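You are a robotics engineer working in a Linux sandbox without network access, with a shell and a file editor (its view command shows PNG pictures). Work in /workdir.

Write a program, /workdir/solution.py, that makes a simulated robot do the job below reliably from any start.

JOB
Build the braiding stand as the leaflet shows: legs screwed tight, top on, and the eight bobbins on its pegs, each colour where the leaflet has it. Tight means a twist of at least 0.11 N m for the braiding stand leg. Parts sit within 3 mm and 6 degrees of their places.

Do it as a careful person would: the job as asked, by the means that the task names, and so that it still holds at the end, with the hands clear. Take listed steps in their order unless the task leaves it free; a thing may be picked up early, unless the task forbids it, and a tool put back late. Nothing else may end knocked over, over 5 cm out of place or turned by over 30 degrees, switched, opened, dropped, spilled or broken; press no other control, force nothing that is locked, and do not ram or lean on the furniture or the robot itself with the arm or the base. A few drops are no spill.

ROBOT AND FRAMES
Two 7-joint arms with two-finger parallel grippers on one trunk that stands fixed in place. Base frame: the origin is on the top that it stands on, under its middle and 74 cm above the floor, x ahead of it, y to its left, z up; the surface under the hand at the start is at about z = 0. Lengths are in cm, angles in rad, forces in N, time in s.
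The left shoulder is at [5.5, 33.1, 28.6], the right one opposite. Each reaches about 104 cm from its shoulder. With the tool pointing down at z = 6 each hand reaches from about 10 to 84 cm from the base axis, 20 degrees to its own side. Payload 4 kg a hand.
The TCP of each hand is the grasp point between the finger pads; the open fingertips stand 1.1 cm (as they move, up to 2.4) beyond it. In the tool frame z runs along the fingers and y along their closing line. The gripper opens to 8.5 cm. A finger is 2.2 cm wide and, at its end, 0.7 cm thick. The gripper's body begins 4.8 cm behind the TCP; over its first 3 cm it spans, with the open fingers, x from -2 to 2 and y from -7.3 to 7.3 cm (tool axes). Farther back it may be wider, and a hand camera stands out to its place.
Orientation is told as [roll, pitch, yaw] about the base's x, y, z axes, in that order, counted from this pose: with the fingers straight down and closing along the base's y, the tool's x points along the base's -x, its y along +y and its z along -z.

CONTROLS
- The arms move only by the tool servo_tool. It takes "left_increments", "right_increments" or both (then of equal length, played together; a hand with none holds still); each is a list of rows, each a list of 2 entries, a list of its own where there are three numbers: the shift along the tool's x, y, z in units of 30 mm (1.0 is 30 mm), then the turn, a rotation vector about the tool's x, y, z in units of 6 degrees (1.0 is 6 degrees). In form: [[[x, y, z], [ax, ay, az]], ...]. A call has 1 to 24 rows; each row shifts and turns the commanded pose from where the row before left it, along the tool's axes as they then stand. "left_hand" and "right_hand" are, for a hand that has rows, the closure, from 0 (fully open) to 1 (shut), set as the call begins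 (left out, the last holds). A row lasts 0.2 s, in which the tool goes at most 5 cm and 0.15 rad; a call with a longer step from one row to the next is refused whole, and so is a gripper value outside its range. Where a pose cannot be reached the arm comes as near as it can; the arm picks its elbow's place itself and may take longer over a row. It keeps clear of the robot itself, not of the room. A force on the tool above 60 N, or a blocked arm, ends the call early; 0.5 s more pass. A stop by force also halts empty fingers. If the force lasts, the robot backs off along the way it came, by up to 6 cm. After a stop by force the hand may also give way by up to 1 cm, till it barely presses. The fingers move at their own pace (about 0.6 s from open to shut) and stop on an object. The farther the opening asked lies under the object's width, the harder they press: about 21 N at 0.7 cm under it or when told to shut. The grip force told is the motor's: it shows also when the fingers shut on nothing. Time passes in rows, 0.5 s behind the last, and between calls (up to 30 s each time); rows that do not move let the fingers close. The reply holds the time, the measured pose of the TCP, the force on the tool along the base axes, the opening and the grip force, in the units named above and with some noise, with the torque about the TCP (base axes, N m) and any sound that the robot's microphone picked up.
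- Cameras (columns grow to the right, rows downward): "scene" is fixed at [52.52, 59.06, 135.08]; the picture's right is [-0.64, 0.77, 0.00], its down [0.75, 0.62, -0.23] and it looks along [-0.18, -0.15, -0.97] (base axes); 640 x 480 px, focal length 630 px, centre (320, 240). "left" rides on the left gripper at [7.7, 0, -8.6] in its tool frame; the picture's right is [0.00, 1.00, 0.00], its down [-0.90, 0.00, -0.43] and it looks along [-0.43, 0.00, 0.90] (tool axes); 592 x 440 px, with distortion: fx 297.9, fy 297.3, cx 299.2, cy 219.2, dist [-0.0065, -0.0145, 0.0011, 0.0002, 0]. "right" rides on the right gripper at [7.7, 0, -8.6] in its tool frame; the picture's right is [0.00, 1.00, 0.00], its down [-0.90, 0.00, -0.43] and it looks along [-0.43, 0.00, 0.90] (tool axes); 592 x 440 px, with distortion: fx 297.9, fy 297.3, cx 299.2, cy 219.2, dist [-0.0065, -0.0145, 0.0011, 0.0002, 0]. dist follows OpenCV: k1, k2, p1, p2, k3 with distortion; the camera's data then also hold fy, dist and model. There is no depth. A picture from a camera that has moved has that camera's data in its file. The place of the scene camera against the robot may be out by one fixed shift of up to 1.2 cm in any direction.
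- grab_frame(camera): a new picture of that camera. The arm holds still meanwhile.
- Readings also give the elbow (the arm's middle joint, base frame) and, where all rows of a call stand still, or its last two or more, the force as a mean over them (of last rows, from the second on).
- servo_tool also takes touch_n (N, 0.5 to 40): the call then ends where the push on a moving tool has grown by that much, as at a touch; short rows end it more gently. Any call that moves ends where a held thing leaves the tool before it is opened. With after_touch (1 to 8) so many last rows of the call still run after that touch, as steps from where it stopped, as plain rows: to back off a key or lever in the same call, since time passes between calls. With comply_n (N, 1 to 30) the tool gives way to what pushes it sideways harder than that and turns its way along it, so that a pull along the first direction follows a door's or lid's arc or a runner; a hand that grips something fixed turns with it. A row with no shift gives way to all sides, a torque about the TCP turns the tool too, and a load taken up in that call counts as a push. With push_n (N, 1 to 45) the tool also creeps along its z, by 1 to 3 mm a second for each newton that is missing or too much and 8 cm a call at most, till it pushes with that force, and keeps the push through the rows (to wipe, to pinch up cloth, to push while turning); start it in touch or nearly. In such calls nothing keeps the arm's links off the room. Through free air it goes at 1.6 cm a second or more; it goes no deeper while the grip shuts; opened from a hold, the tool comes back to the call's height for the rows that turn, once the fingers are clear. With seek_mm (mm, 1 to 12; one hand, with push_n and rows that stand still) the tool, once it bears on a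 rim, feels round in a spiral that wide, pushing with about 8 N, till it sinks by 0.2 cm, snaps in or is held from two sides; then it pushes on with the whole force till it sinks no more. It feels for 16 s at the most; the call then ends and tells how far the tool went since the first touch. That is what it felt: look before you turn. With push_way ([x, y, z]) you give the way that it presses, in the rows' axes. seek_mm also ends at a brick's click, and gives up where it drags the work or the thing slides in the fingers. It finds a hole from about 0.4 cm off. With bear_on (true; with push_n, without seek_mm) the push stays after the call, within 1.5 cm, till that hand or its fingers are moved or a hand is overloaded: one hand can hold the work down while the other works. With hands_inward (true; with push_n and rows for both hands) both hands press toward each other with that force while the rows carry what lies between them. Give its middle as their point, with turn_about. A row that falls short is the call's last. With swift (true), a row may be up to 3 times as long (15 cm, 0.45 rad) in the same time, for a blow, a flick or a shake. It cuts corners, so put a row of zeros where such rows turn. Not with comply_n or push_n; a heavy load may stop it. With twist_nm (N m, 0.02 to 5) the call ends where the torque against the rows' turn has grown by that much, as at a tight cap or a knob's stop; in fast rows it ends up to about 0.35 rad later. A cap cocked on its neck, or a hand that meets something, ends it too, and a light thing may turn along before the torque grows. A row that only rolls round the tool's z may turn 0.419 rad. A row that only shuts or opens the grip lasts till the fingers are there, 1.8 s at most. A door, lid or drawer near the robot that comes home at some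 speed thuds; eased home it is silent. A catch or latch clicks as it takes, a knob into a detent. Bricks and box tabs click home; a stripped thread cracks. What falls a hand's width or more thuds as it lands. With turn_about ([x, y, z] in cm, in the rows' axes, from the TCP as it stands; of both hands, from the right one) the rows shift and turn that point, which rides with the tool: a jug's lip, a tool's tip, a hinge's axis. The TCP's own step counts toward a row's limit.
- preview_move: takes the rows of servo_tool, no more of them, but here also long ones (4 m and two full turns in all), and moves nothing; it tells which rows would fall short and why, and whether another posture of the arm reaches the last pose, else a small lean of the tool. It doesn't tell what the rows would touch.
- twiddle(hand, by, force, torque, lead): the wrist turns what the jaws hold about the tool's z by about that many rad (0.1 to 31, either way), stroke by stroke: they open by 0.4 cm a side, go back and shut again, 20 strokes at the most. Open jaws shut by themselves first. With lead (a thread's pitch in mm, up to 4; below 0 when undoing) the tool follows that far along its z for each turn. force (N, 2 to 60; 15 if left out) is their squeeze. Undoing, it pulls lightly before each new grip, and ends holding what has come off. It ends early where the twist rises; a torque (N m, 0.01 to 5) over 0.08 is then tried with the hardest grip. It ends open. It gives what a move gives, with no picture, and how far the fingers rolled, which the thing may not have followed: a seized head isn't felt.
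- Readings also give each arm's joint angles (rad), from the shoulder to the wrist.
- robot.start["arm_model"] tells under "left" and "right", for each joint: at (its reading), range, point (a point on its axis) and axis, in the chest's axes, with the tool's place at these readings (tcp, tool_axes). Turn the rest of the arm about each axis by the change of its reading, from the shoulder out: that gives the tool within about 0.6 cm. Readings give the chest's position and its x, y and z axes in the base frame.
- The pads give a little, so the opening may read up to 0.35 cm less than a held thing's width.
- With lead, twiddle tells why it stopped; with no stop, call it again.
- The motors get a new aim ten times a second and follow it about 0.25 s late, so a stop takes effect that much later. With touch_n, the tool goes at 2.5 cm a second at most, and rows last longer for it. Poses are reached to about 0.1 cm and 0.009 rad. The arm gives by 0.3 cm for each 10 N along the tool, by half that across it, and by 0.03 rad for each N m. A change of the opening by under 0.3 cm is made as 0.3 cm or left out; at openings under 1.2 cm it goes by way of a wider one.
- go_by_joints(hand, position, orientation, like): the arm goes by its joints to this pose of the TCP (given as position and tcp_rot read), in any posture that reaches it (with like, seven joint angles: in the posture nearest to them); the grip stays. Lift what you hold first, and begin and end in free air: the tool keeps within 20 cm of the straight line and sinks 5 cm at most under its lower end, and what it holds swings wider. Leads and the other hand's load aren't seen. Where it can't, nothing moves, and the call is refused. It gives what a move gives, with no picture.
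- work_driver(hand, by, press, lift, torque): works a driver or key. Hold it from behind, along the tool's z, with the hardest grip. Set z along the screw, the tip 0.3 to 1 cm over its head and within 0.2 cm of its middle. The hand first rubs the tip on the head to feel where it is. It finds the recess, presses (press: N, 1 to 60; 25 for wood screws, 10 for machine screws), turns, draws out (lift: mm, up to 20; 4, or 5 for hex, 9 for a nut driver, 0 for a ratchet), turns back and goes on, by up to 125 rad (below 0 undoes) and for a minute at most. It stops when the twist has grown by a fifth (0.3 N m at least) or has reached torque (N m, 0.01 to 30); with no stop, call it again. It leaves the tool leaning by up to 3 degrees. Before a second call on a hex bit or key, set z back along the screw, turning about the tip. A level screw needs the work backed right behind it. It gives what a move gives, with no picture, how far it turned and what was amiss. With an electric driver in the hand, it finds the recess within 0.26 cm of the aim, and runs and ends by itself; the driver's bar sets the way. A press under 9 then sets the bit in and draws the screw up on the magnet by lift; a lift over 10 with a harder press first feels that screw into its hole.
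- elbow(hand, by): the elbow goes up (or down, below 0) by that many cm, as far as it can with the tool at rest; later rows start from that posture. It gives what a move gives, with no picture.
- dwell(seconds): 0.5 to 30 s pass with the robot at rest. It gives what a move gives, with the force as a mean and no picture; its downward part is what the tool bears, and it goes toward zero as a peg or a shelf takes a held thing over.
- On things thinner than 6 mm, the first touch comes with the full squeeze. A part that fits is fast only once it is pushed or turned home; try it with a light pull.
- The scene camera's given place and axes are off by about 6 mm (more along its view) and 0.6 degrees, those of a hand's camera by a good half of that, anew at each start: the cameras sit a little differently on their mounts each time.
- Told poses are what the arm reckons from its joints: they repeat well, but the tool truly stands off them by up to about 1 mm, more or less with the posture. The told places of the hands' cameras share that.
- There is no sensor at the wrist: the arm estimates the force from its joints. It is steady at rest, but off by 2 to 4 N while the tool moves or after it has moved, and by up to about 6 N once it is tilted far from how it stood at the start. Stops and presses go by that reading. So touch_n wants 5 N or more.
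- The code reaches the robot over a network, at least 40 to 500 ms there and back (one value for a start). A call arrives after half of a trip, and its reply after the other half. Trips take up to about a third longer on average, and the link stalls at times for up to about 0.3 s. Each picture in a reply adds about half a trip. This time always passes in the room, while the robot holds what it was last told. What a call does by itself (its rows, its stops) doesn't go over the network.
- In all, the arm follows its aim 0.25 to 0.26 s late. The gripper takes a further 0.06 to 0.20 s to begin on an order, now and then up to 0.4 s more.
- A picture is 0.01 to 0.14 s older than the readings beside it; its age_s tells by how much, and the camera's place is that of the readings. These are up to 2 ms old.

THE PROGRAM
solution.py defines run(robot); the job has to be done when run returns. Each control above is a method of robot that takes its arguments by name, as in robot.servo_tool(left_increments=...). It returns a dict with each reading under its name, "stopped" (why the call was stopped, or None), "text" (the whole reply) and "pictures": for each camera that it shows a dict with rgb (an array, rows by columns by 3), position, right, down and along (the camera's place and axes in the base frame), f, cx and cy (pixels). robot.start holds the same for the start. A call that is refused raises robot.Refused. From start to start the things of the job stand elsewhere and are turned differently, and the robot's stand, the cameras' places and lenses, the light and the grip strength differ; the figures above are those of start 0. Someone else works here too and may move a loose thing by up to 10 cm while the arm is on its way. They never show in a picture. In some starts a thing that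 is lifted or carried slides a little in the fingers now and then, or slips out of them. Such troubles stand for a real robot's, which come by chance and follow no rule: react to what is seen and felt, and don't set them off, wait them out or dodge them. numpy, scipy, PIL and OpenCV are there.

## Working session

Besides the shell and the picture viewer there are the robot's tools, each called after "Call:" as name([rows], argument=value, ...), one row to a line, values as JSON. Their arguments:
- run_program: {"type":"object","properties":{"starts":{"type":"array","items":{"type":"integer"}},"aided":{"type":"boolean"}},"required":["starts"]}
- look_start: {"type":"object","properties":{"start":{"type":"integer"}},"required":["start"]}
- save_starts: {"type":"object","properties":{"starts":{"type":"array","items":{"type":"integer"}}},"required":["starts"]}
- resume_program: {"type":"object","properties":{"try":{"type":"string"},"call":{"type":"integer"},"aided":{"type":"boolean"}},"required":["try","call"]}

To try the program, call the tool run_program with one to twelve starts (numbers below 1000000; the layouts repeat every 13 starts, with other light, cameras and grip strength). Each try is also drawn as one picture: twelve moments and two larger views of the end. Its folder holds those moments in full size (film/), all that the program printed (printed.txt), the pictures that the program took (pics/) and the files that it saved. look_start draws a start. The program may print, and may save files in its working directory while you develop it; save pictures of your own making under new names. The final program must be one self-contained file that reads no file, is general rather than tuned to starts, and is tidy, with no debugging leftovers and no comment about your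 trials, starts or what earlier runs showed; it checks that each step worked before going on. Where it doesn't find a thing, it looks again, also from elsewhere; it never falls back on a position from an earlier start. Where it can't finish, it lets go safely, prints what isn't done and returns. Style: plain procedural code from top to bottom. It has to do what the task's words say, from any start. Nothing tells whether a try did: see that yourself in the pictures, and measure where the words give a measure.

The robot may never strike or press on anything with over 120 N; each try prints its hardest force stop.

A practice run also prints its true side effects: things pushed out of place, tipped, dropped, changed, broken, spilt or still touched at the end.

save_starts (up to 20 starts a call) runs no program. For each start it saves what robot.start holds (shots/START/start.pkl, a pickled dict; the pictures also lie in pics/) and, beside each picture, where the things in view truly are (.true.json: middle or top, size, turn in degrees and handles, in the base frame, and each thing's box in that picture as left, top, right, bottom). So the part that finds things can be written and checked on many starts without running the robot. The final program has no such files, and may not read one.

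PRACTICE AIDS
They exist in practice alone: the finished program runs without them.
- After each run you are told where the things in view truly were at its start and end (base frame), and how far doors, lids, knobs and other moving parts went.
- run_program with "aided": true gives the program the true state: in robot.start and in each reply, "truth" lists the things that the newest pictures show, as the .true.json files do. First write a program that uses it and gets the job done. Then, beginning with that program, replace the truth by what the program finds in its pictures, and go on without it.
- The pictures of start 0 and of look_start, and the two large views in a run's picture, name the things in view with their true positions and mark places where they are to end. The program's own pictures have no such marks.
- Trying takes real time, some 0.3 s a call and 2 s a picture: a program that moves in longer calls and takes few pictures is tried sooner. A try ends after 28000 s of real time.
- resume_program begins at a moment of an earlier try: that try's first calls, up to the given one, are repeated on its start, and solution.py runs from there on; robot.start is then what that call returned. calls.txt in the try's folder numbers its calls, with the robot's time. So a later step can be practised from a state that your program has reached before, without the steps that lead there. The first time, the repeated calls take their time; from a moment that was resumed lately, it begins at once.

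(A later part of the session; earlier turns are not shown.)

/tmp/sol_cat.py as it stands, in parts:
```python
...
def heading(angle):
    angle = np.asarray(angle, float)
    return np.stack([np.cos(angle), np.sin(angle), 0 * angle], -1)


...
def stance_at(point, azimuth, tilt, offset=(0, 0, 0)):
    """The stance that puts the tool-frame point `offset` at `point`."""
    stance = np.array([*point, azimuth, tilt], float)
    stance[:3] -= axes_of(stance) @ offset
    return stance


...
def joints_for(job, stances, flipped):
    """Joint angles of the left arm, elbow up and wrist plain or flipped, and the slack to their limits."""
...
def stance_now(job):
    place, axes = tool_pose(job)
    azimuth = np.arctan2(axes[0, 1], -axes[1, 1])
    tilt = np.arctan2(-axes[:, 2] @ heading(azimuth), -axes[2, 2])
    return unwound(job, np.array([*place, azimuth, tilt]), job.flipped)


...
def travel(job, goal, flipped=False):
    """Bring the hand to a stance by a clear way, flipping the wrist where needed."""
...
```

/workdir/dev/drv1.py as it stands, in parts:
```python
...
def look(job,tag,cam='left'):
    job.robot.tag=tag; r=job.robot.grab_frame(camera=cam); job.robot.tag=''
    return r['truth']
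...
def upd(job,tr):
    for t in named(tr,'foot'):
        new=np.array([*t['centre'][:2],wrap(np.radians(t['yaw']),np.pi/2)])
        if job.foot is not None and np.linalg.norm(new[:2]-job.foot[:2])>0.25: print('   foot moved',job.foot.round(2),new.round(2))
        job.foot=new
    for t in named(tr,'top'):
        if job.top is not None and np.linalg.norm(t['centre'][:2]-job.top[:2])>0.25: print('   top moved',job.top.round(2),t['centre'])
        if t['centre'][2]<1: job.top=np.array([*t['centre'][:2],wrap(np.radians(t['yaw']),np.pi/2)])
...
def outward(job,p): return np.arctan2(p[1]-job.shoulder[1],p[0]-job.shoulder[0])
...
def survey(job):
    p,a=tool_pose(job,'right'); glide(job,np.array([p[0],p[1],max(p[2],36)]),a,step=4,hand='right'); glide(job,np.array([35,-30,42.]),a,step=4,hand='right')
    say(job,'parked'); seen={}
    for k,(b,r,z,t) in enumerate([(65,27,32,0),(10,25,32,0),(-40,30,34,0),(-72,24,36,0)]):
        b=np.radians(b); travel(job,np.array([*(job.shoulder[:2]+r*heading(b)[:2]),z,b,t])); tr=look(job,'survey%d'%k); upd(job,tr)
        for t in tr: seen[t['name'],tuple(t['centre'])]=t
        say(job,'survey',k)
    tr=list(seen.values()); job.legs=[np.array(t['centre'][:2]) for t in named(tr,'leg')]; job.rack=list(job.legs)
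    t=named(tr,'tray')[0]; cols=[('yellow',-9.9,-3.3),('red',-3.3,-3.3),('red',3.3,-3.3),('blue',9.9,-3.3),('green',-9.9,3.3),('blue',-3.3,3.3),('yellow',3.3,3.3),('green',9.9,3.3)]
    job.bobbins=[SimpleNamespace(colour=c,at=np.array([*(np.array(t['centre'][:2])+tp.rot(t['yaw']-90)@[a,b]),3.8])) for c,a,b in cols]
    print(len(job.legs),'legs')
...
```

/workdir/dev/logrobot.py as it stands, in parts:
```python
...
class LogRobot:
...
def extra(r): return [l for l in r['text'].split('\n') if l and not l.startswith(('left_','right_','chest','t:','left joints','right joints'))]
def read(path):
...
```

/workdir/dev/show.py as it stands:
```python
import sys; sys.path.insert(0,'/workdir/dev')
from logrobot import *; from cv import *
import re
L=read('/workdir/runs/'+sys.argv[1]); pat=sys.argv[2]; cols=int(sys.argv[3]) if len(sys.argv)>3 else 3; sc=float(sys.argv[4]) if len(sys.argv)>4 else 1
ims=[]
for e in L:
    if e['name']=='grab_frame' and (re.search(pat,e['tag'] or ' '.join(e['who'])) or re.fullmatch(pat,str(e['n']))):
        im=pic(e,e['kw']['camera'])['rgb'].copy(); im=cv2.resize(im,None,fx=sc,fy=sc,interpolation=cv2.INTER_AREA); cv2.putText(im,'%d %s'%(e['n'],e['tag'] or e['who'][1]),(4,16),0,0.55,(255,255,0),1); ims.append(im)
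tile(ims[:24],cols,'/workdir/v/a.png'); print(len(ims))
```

View /workdir/v/a.png

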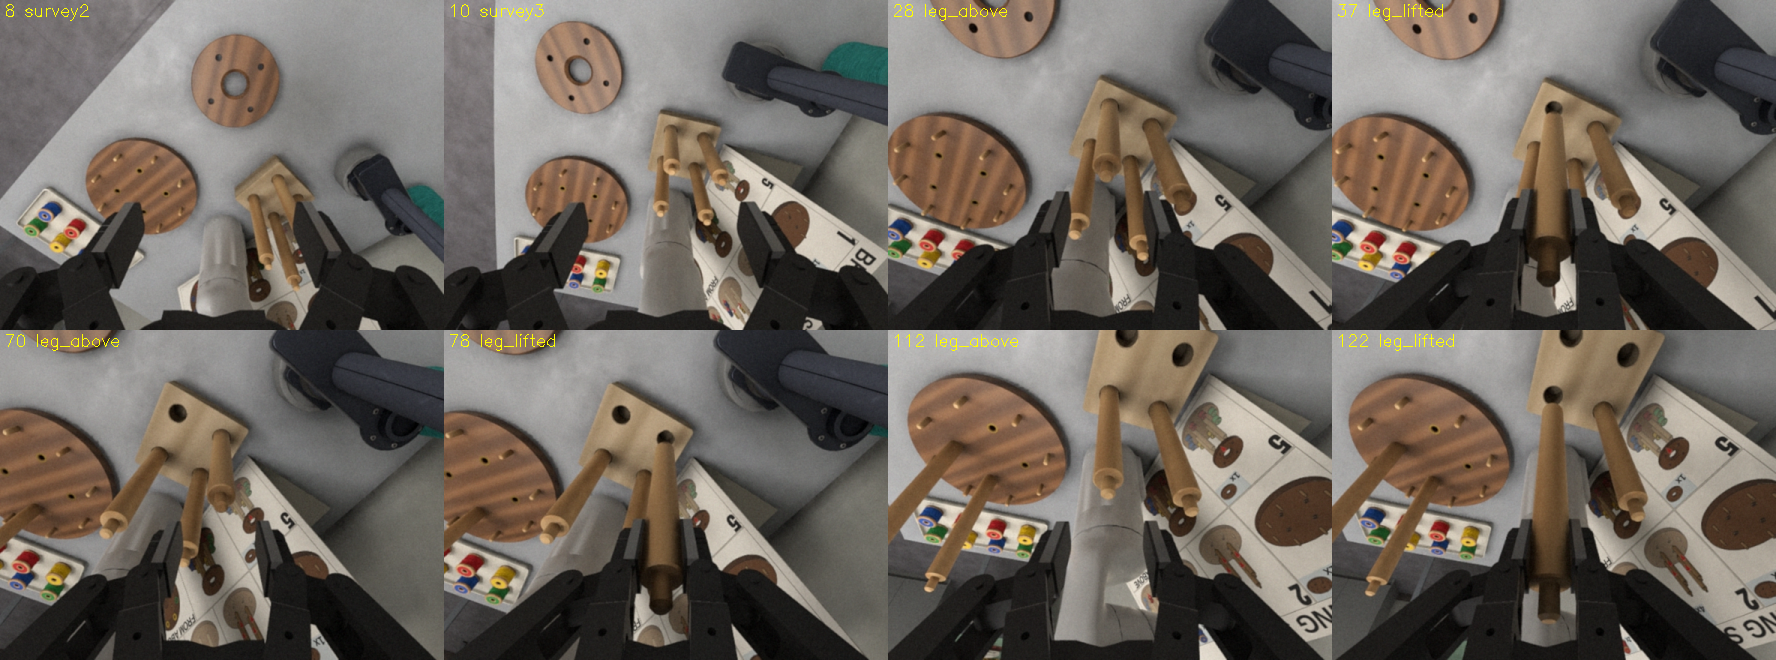

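```bash
cd /workdir && python - <<'E'
import sys; sys.path.insert(0,'dev')
from drv1 import *
L=read('runs/011_start1')
job=SimpleNamespace(shoulder=np.array([6,33,28.6]))
for e in L:
    r=e['reply']
    if 't' in r and (e['who'][1] in('follow','go_by_joints') or e['name']=='twiddle'):
        job.reading=r; q=np.array(r['left_joint angles']); job.flipped=q[5]<0; i=joints_for(job,stance_now(job),job.flipped)[0][0]
        el=job.shoulder+42.1*(np.sin(i[1])*heading(-i[0])+np.cos(i[1])*UP)
        print(e['n'],e['who'][1][:3],np.round(r['left_position']).astype(int),q.round(1),'ideal',i[[0,1,4,6]].round(1),np.round(r['left_elbow']).astype(int),el.round().astype(int),[x[:40] for x in extra(r) if 'leant' in x] or '')
E
```

```text
3 fol [17 57 32] [-0.2 -0.2  0.8  1.9  0.1  1.3 -0.1] ideal [-1.1 -0.1  0.   0. ] [ 0 32 70] [ 5 30 71] 
5 fol [31 37 32] [ 0.1 -0.1  0.3  1.9  0.   1.3 -0.1] ideal [-0.2 -0.1  0.   0. ] [ 0 34 70] [ 1 32 70] 
7 fol [29 14 34] [ 0.5 -0.  -0.2  1.8 -0.   1.4  0. ] ideal [ 0.7 -0.  -0.  -0. ] [ 6 34 71] [ 5 34 71] 
9 fol [13 10 36] [ 0.8 -0.2 -0.4  1.8 -0.1  1.5  0.1] ideal [ 1.3 -0.2 -0.  -0. ] [ 1 39 70] [ 4 40 70] 
11 fol [26 36 16] [ 0.4 -0.   0.5  2.4  0.   0.7  1.1] ideal [-0.1 -0.  -0.   1.1] [ 6 34 71] [ 6 33 71] 
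13 fol [27 39 19] [ 0.2 -0.1  0.5  2.3  0.   0.9 -0. ] ideal [-0.3 -0.   0.   0. ] [ 4 34 71] [ 4 33 71] 
15 fol [25 41 16] [ 0.1 -0.   0.5  2.4  0.   0.7 -1.1] ideal [-0.4 -0.  -0.  -1.1] [ 5 34 71] [ 6 33 71] 
18 fol [33 42  9] [-0.1  0.3  0.3  2.3 -0.2  0.5  0.1] ideal [-0.3  0.3 -0.  -0.1] [20 34 68] [20 37 68] 
27 fol [16 12 26] [ 0.7 -0.1 -0.4  2.1 -0.1  1.1 -0.2] ideal [ 1.1 -0.1 -0.  -0.3] [ 2 37 70] [ 4 38 70] 
37 fol [24 43 24] [-0.1 -0.2  0.4  2.3  0.1  1.1 -0.7] ideal [-0.5 -0.2  0.  -0.6] [-2 33 70] [ 0 30 70] 
62 run [24 43 19] [ 1.1 -0.5  1.2  2.4  0.6  1.   1.6] ideal [-0.5 -0.1 -0.   2.5] [-2 52 65] [ 3 32 71] 
66 fol [10 11 26] [ 1.  -0.1 -0.3  2.1 -0.1  1.1  0.1] ideal [ 1.4 -0.1 -0.  -0. ] [ 3 38 70] [ 5 39 70] 
73 fol [30 39 24] [ 0.2 -0.1  0.4  2.2  0.   1.  -0.6] ideal [-0.2 -0.1  0.  -0.5] [ 3 34 71] [ 4 32 71] 
74 fol [31 40 24] [ 0.2 -0.   0.4  2.1  0.   1.  -0.6] ideal [-0.3 -0.   0.  -0.6] [ 5 34 71] [ 5 33 71] 
97 run [31 40 19] [-0.7  0.1 -0.4  2.2  0.   0.8  1.3] ideal [-0.3  0.1 -0.   1.4] [ 8 35 71] [ 8 34 71] 
101 fol [14 18 26] [-0.6 -0.5 -1.   2.1 -0.3  1.4  0.7] ideal [ 1.  -0.1 -0.  -0.1] [-12  22  65] [ 3 38 70] 
112 fol [22 36 23] [-1.4 -0.2 -0.8  2.2 -0.2  1.2 -0.1] ideal [-0.3 -0.2 -0.1 -0.4] [ 4 23 69] [ 0 31 70] 
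145 run [21 36 19] [-1.8 -0.6 -0.9  2.5 -0.5  1.1 -0.4] ideal [-0.2 -0.2  0.  -1.4] [11  9 63] [-2 32 70] 
149 fol [12 18 26] [-0.5 -0.5 -1.   2.2 -0.3  1.5  0.7] ideal [ 1.2 -0.1 -0.  -0.1] [-14  23  64] [ 4 39 70] 
150 fol [ 8 17 26] [-0.2 -0.6 -1.   2.2 -0.4  1.5  0.9] ideal [ 1.4 -0.2  0.   0. ] [-17  28  63] [ 5 40 70] 
159 fol [28 33 24] [-1.3  0.1 -1.3  2.1  0.   1.2 -0.6] ideal [-0.1  0.  -0.1 -0.4] [ 6 38 70] [ 6 33 71] 
186 run [28 33 19] [-1.2  0.8 -1.9  2.3  0.8  1.3  1.3] ideal [ 0.  -0.   0.   2.4] [16 60 59] [ 5 33 71] 
190 fol [50 38 27] [-1.   0.2 -1.   2.   0.3  0.5 -0.3] ideal [-0.1  0.1 -0.   0. ] [ 9 39 70] [ 9 33 71] 
192 fol [32 64  8] [-1.5  0.7 -0.1  2.2  1.9 -0.8 -0.4] ideal [-1.5  0.7  1.9 -0.3] [ 7 61 60] [ 9 61 60] 
203 fol [17 39  9] [-1.3  0.7 -0.1  2.4  2.8 -0.9 -0.1] ideal [-1.3  0.7  2.8 -0.1] [12 58 62] [13 58 62] 
215 fol [18 59  9] [-1.7  0.6  0.1  2.3  2.2 -0.9 -0.2] ideal [-1.8  0.6  2.3 -0.3] [ 2 57 63] [ 1 57 63] 
225 fol [20 46  9] [-1.3  0.6  0.   2.3  2.7 -0.9 -0.2] ideal [-1.3  0.6  2.7 -0.2] [11 56 63] [11 56 63] 
237 fol [25 65  9] [-1.6  0.7  0.1  2.   2.2 -1.  -0.4] ideal [-1.6  0.7  2.2 -0.4] [ 5 62 60] [ 5 62 59] 
245 fol [26 48  9] [-1.4  0.7 -0.   2.2  2.5 -1.  -0.2] ideal [-1.3  0.7  2.5 -0.2] [11 59 61] [13 59 61] 
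256 fol [38 57  9] [-1.1  0.6 -0.   2.2  2.  -0.6 -0.6] ideal [-1.1  0.6  1.9 -0.6] [15 54 64] [17 53 64] 
264 fol [33 45 10] [-0.9  0.6 -0.1  2.1  2.7 -1.  -0.5] ideal [-0.9  0.6  2.6 -0.4] [20 53 63] [22 51 63] 
278 fol [65 39 48] [-0.2  0.1 -0.1  2.1 -0.  -0.4  0. ] ideal [-0.1  0.1 -0.   0. ] [ 9 34 71] [ 9 33 71] 
280 fol [27 58  9] [-0.3  0.7  0.2  1.9 -2.7 -1.   0.5] ideal [-0.4  0.7 -2.6  0.4] [33 41 60] [32 45 60] 
292 fol [36 37 10] [ 0.3  0.7 -0.   2.  -2.6 -1.1  0.3] ideal [ 0.4  0.7 -2.6  0.4] [32 25 61] [31 24 61] 
302 fol [33 56  9] [-0.   0.8  0.2  2.  -2.4 -1.   0.5] ideal [-0.1  0.8 -2.3  0.4] [35 34 59] [35 37 59] 
312 fol [33 30 10] [ 0.6  0.7 -0.1  2.  -2.6 -1.2  0.2] ideal [ 0.7  0.7 -2.6  0.3] [30 18 60] [28 16 60] 
326 fol [21 65  9] [-0.3  0.7  0.3  2.2 -2.3 -0.8  0.5] ideal [-0.5  0.7 -2.1  0.3] [33 41 60] [30 46 60] 
336 fol [28 26 10] [ 0.8  0.7 -0.2  2.1 -2.5 -1.2  0.1] ideal [ 0.9  0.7 -2.6  0.2] [26 14 60] [22 11 61] 
337 fol [26 27  9] [ 0.8  0.7 -0.2  2.2 -2.6 -1.1  0.1] ideal [ 0.9  0.7 -2.6  0.2] [25 14 61] [22 12 61] 
350 fol [40 62  9] [ 0.1  0.8  0.3  2.2 -1.6 -0.7  0.2] ideal [-0.1  0.8 -1.6  0.2] [36 32 58] [35 37 59] 
361 fol [21 26 10] [ 1.   0.7 -0.3  2.3 -2.6 -1.1 -0.1] ideal [ 1.2  0.7 -2.7  0.1] [22 10 60] [16  8 61] 
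362 fol [19 30  9] [ 1.1  0.8 -0.3  2.4 -2.5 -1.  -0.2] ideal [ 1.2  0.7 -2.6 -0. ] [21  8 59] [15  6 60] 
375 fol [65 39 48] [ 0.1  0.1  0.3  2.1  0.1 -0.4 -0.1] ideal [-0.1  0.1 -0.   0. ] [ 9 33 71] [ 9 33 71] 
377 fol [32 11 14] [ 0.4  0.4 -0.3  2.1  0.2  0.8 -0.2] ideal [ 0.7  0.3 -0.  -0. ] [19 27 68] [16 24 68] 
379 fol [34  6  7] [ 0.8  0.5 -0.   2.   0.   0.6 -1.1] ideal [ 0.8  0.5  0.  -1.1] [22 18 65] [22 18 65] 
386 fol [31 36 26] [ 0.4 -0.1  0.5  2.1  0.1  1.1 -1.1] ideal [-0.1 -0.1  0.  -1.1] [ 2 35 70] [ 2 33 71] 
```

```bash
cd /workdir && python - <<'E'
import sys; sys.path.insert(0,'dev')
from drv1 import *
L=read('runs/011_start1')
job=SimpleNamespace(shoulder=np.array([6,33,28.6]))
t=0
for e in L[41:190]:
    r=e['reply']
    if 't' in r:
      dt=r['t']-t; t=r['t']
      if e['who'][1] in('do_leg','run'):
        job.reading=r; q=np.array(r['left_joint angles']); job.flipped=q[5]<0; i=joints_for(job,stance_now(job),job.flipped)[0][0]
        print(e['n'],len(e['kw'].get('left_increments',[])),'dt%.1f'%dt,q.round(1),'ideal',i[[6]].round(1),np.round(r['left_elbow']).astype(int),r['left_position'])
E
python dev/show.py 011_start1 '19[0-9]|2[01][0-9]|22[0-9]|37.|38.|39.' 4 0.75
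```

```text
47 8 dt3.3 [-2.  -0.3 -1.2  2.3 -0.3  0.9 -1.9] ideal [-2.4] [10 22 69] [23.89, 42.96, 19.09]
49 13 dt4.7 [ 1.  -0.4  1.2  2.4  0.5  1.   1.8] ideal [2.4] [-2 47 67] [23.94, 43.02, 19.02]
51 12 dt4.7 [-1.9 -0.2 -1.2  2.3 -0.2  0.9 -2. ] ideal [-2.4] [ 8 24 70] [23.95, 42.89, 19.04]
53 13 dt4.7 [ 1.  -0.4  1.2  2.4  0.5  1.   1.7] ideal [2.4] [-2 48 67] [23.85, 42.89, 18.92]
55 13 dt4.6 [-1.9 -0.2 -1.2  2.3 -0.2  0.9 -2. ] ideal [-2.4] [ 8 24 70] [23.89, 42.89, 18.84]
57 13 dt4.8 [ 1.  -0.4  1.2  2.4  0.5  1.   1.7] ideal [2.4] [-2 48 67] [23.85, 42.92, 18.75]
59 12 dt4.7 [-1.9 -0.2 -1.2  2.3 -0.2  0.9 -2.1] ideal [-2.4] [ 7 25 70] [23.93, 42.95, 18.76]
61 12 dt4.7 [ 1.1 -0.5  1.2  2.4  0.6  1.   1.6] ideal [2.4] [-2 51 66] [23.85, 42.91, 18.63]
62 0 dt11.2 [ 1.1 -0.5  1.2  2.4  0.6  1.   1.6] ideal [2.5] [-2 52 65] [23.87, 42.85, 18.63]
82 8 dt3.0 [ 1.   0.5  1.8  2.3 -0.6  1.1 -1.6] ideal [-2.4] [18 16 65] [30.7, 40.29, 19.16]
84 13 dt4.7 [-1.   0.1 -0.7  2.2  0.1  0.9  2.3] ideal [2.4] [ 7 36 70] [30.71, 40.26, 19.07]
86 13 dt4.7 [ 1.   0.5  1.8  2.3 -0.6  1.1 -1.5] ideal [-2.4] [19 15 65] [30.71, 40.29, 19.02]
88 13 dt4.7 [-0.9  0.1 -0.7  2.2  0.1  0.9  2.3] ideal [2.4] [ 7 36 70] [30.74, 40.27, 18.93]
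90 13 dt4.7 [ 1.   0.6  1.8  2.3 -0.6  1.1 -1.5] ideal [-2.4] [19 15 64] [30.72, 40.34, 18.85]
92 13 dt4.7 [-0.9  0.1 -0.7  2.2  0.1  0.8  2.3] ideal [2.4] [ 7 36 70] [30.66, 40.28, 18.8]
94 13 dt4.6 [ 1.   0.6  1.8  2.3 -0.6  1.1 -1.5] ideal [-2.4] [19 15 64] [30.71, 40.28, 18.68]
96 12 dt4.7 [-0.8  0.1 -0.5  2.2  0.1  0.8  2.3] ideal [2.4] [ 8 36 70] [30.76, 40.29, 18.66]
97 0 dt17.5 [-0.7  0.1 -0.4  2.2  0.   0.8  1.3] ideal [1.4] [ 8 35 71] [30.72, 40.24, 18.61]
126 8 dt2.6 [-2.  -0.8 -0.8  2.4 -0.6  1.4 -0.9] ideal [-2.3] [19  5 57] [21.48, 35.53, 19.09]
128 12 dt4.0 [ 0.2 -0.2  0.3  2.5  0.1  0.9  2.2] ideal [2.3] [-3 36 70] [21.51, 35.51, 19.02]
130 12 dt3.9 [-2.1 -0.9 -0.8  2.4 -0.6  1.4 -0.9] ideal [-2.3] [21  4 56] [21.53, 35.5, 19.03]
132 12 dt3.9 [ 0.1 -0.2  0.2  2.5  0.1  0.9  2.2] ideal [2.3] [-3 35 70] [21.49, 35.48, 18.95]
134 12 dt4.2 [-2.1 -0.9 -0.8  2.4 -0.6  1.4 -0.8] ideal [-2.3] [23  4 54] [21.54, 35.52, 18.9]
136 12 dt3.9 [-0.  -0.2  0.1  2.5  0.   0.9  2.2] ideal [2.3] [-3 33 70] [21.5, 35.53, 18.83]
138 12 dt4.0 [-2.2 -1.  -0.8  2.4 -0.6  1.5 -0.7] ideal [-2.3] [26  5 52] [21.56, 35.53, 18.76]
140 12 dt3.8 [-0.1 -0.2  0.   2.5  0.   0.9  2.3] ideal [2.3] [-2 32 70] [21.41, 35.54, 18.66]
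142 12 dt3.8 [-2.2 -1.  -0.8  2.5 -0.6  1.5 -0.7] ideal [-2.3] [28  5 51] [21.52, 35.57, 18.6]
144 2 dt1.1 [-1.8 -0.6 -0.9  2.5 -0.5  1.2 -0.4] ideal [-1.5] [12  8 62] [21.47, 35.49, 18.57]
145 0 dt10.9 [-1.8 -0.6 -0.9  2.5 -0.5  1.1 -0.4] ideal [-1.4] [11  9 63] [21.44, 35.61, 18.56]
171 8 dt3.1 [-1.9  0.  -1.9  2.3  0.   0.9 -2.4] ideal [-2.4] [ 4 33 71] [28.3, 32.92, 19.15]
173 13 dt4.0 [-0.9  1.1 -2.1  2.3  0.9  1.7  0.9] ideal [2.4] [28 64 47] [28.31, 32.88, 19.04]
175 13 dt4.1 [-2.   0.  -1.9  2.3  0.   0.8 -2.4] ideal [-2.4] [ 5 33 71] [28.28, 32.88, 18.98]
177 13 dt4.0 [-0.9  1.2 -2.2  2.3  0.9  1.7  0.8] ideal [2.4] [30 64 44] [28.33, 32.88, 18.93]
179 12 dt4.1 [-2.   0.  -1.9  2.3  0.   0.8 -2.4] ideal [-2.4] [ 5 32 71] [28.25, 32.89, 18.85]
181 13 dt4.0 [-0.9  1.2 -2.2  2.3  0.9  1.7  0.8] ideal [2.4] [29 64 45] [28.31, 32.93, 18.78]
183 12 dt3.7 [-1.9 -0.6 -1.2  2.3 -0.6  1.2 -1.4] ideal [-2.4] [13  8 62] [28.29, 32.86, 18.71]
185 12 dt3.7 [-1.2  0.8 -1.9  2.3  0.8  1.2  1.3] ideal [2.4] [16 60 59] [28.36, 32.97, 18.65]
186 0 dt11.1 [-1.2  0.8 -1.9  2.3  0.8  1.3  1.3] ideal [2.4] [16 60 59] [28.38, 33.02, 18.65]
21
```

View /workdir/v/a.png

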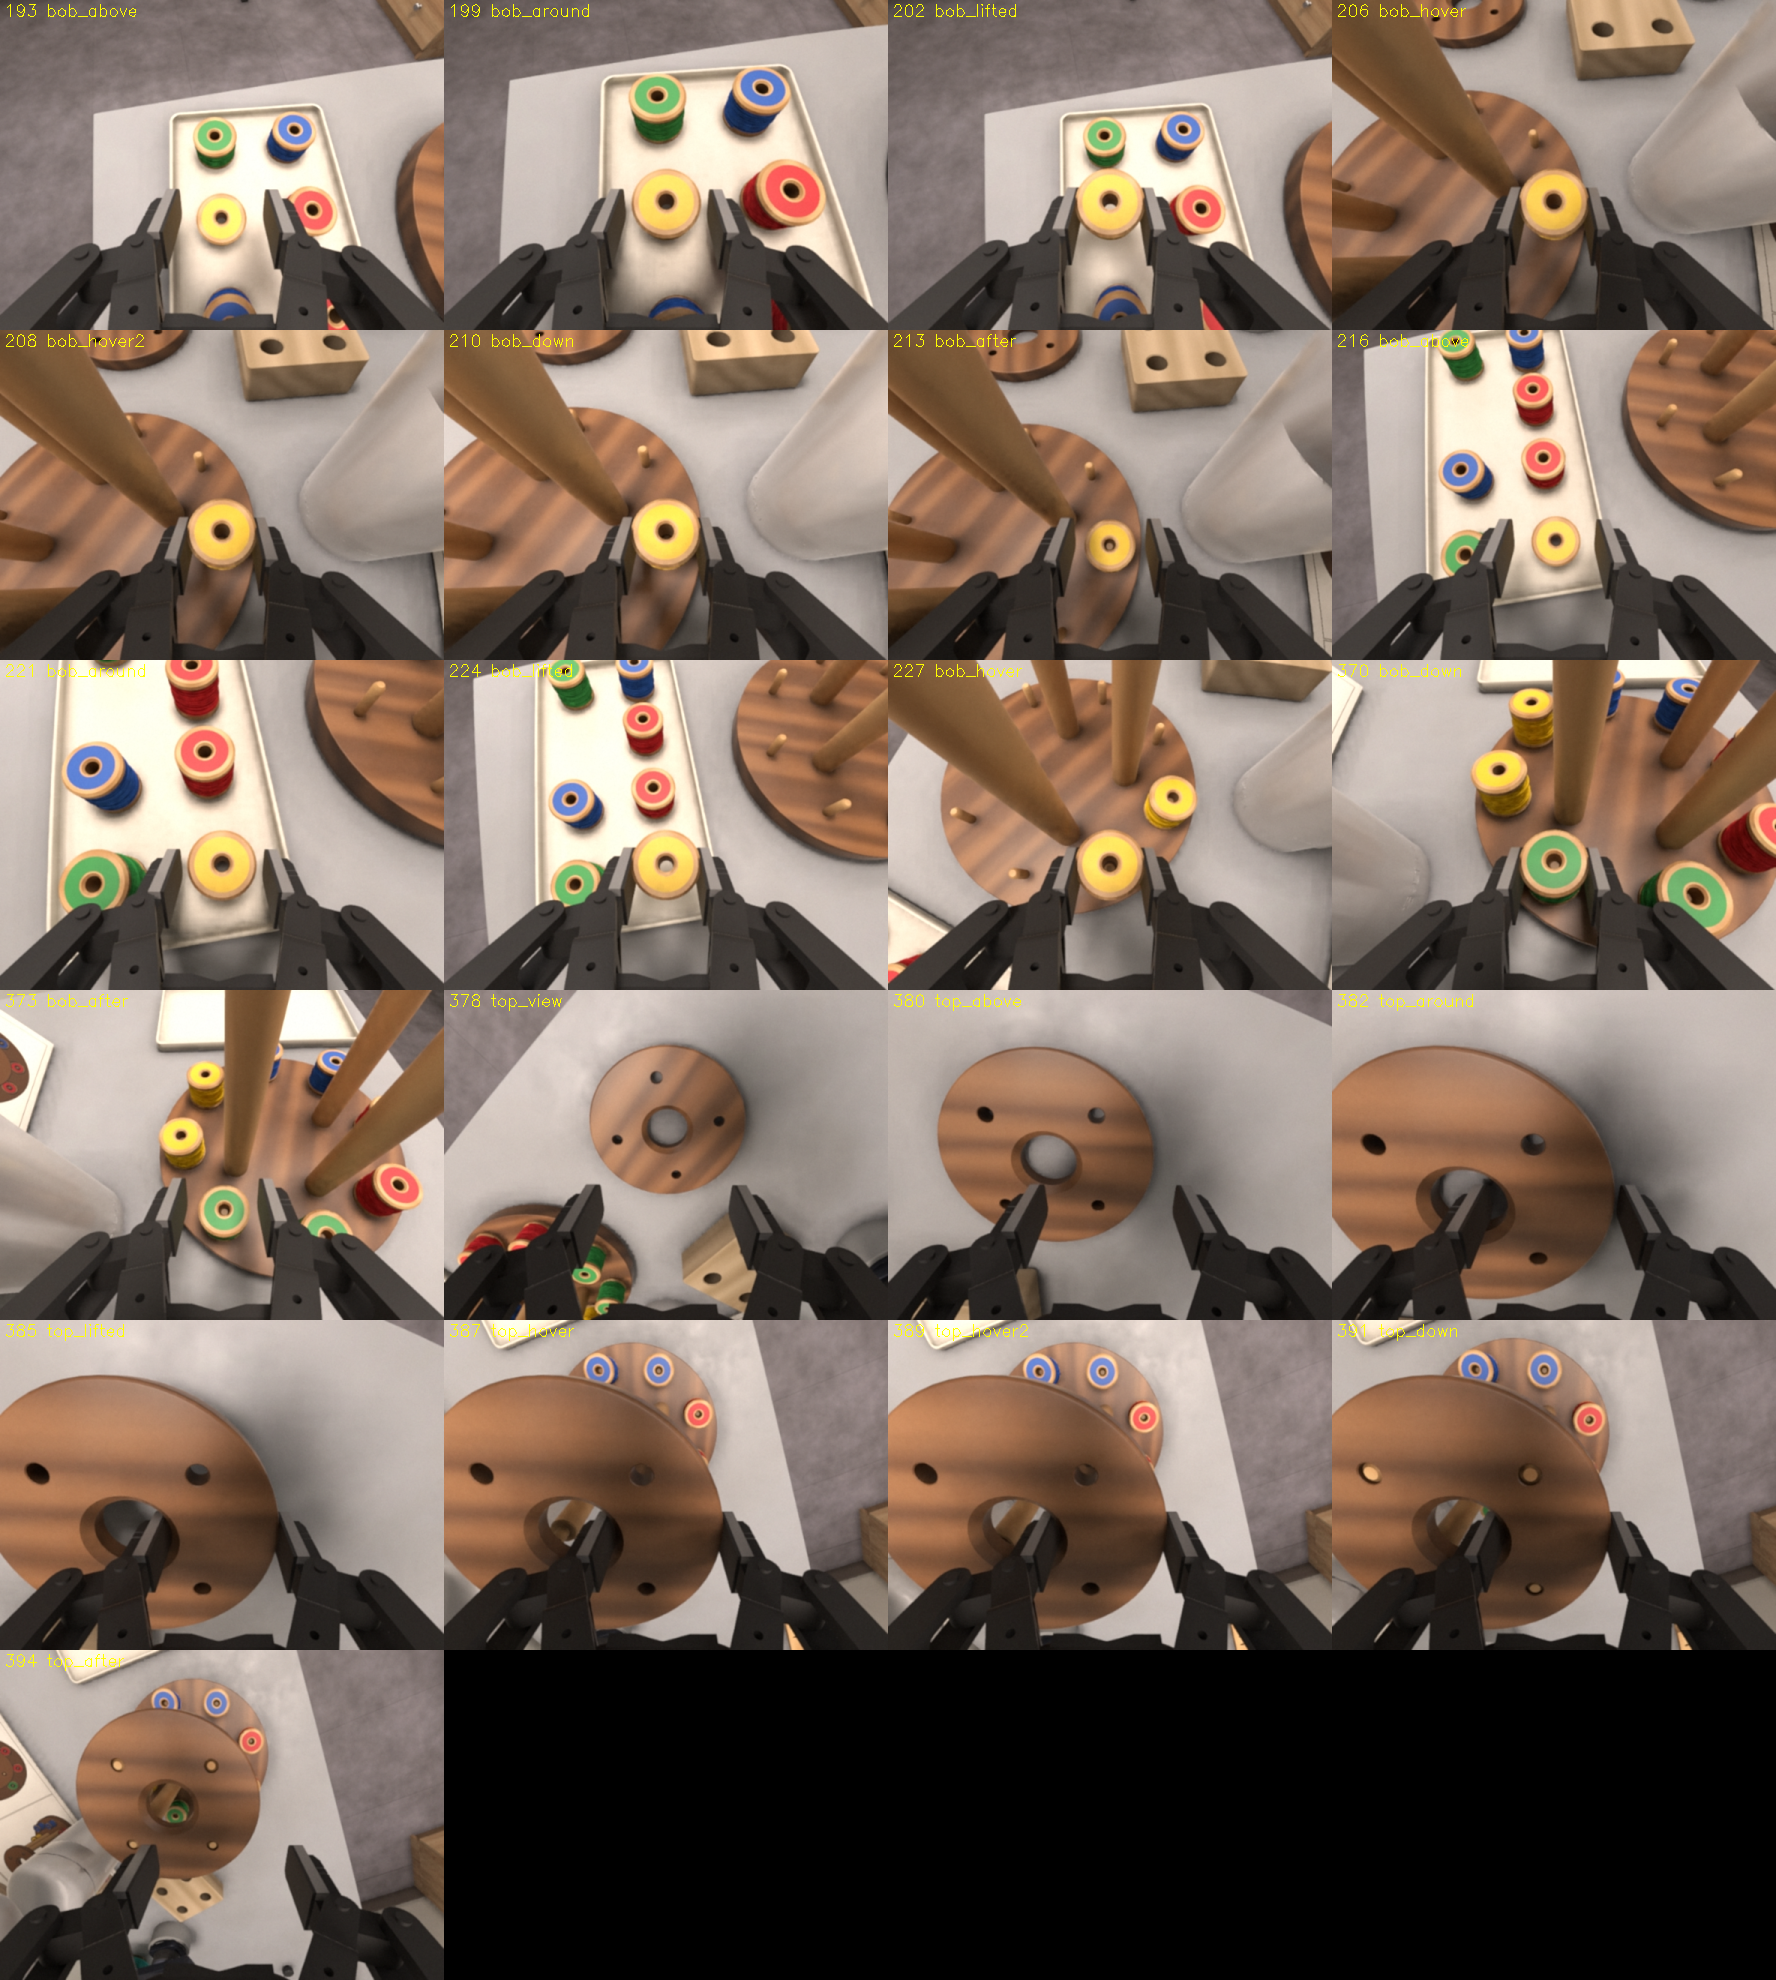

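```bash
cd /workdir && cat > dev/x2.py <<'E'
from drv1 import *
def run(robot):
    LogRobot.max_wall=200; LogRobot.max_calls=60
    job=SimpleNamespace(robot=LogRobot(robot),reading=robot.start,shoulder=np.array([6,33,28.6]),flipped=False,load=[],foot=None,top=None,legs=[],rack=[],bobbins=[],pegged=set(),screwed=set(),topped=False)
    t0=time.time()
    travel(job,np.array([16,52,25,0.15,0.75])); look(job,'leaflet')
    survey(job)
    out=outward(job,job.foot)
    for k,(az,tilt,back) in enumerate([(-1.2,0.0,14),(0,0.35,15),(1.2,0.0,14)]):
        s=stance_at([*job.foot[:2],2.2],out+az,tilt,(-3,0,back))
        travel(job,s); upd(job,look(job,'calib%d'%k))
    print('clock',time.strftime('%H:%M:%S',time.gmtime(t0)),time.strftime('%H:%M:%S',time.gmtime()),job.reading['t'],extra(job.reading))
E
sed -i "s/    say(job,'parked'); seen/    seen/; s/^        say(job,'survey',k)/        pass/" dev/drv1.py
cat > solution.py <<'E'
import sys; sys.path.insert(0,'/workdir/dev')
from x2 import run
E
cd dev && python -c "
from drv1 import *
job=SimpleNamespace(shoulder=np.array([6,33,28.6]))
print(joints_for(job,np.array([16,52,25,0.15,0.75]),False))"
```

```text
(array([[-0.62260411,  0.34554959,  0.        ,  1.93937351,  0.31556352,
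         1.55019918,  0.35123407]]), array([0.41980082]))
```

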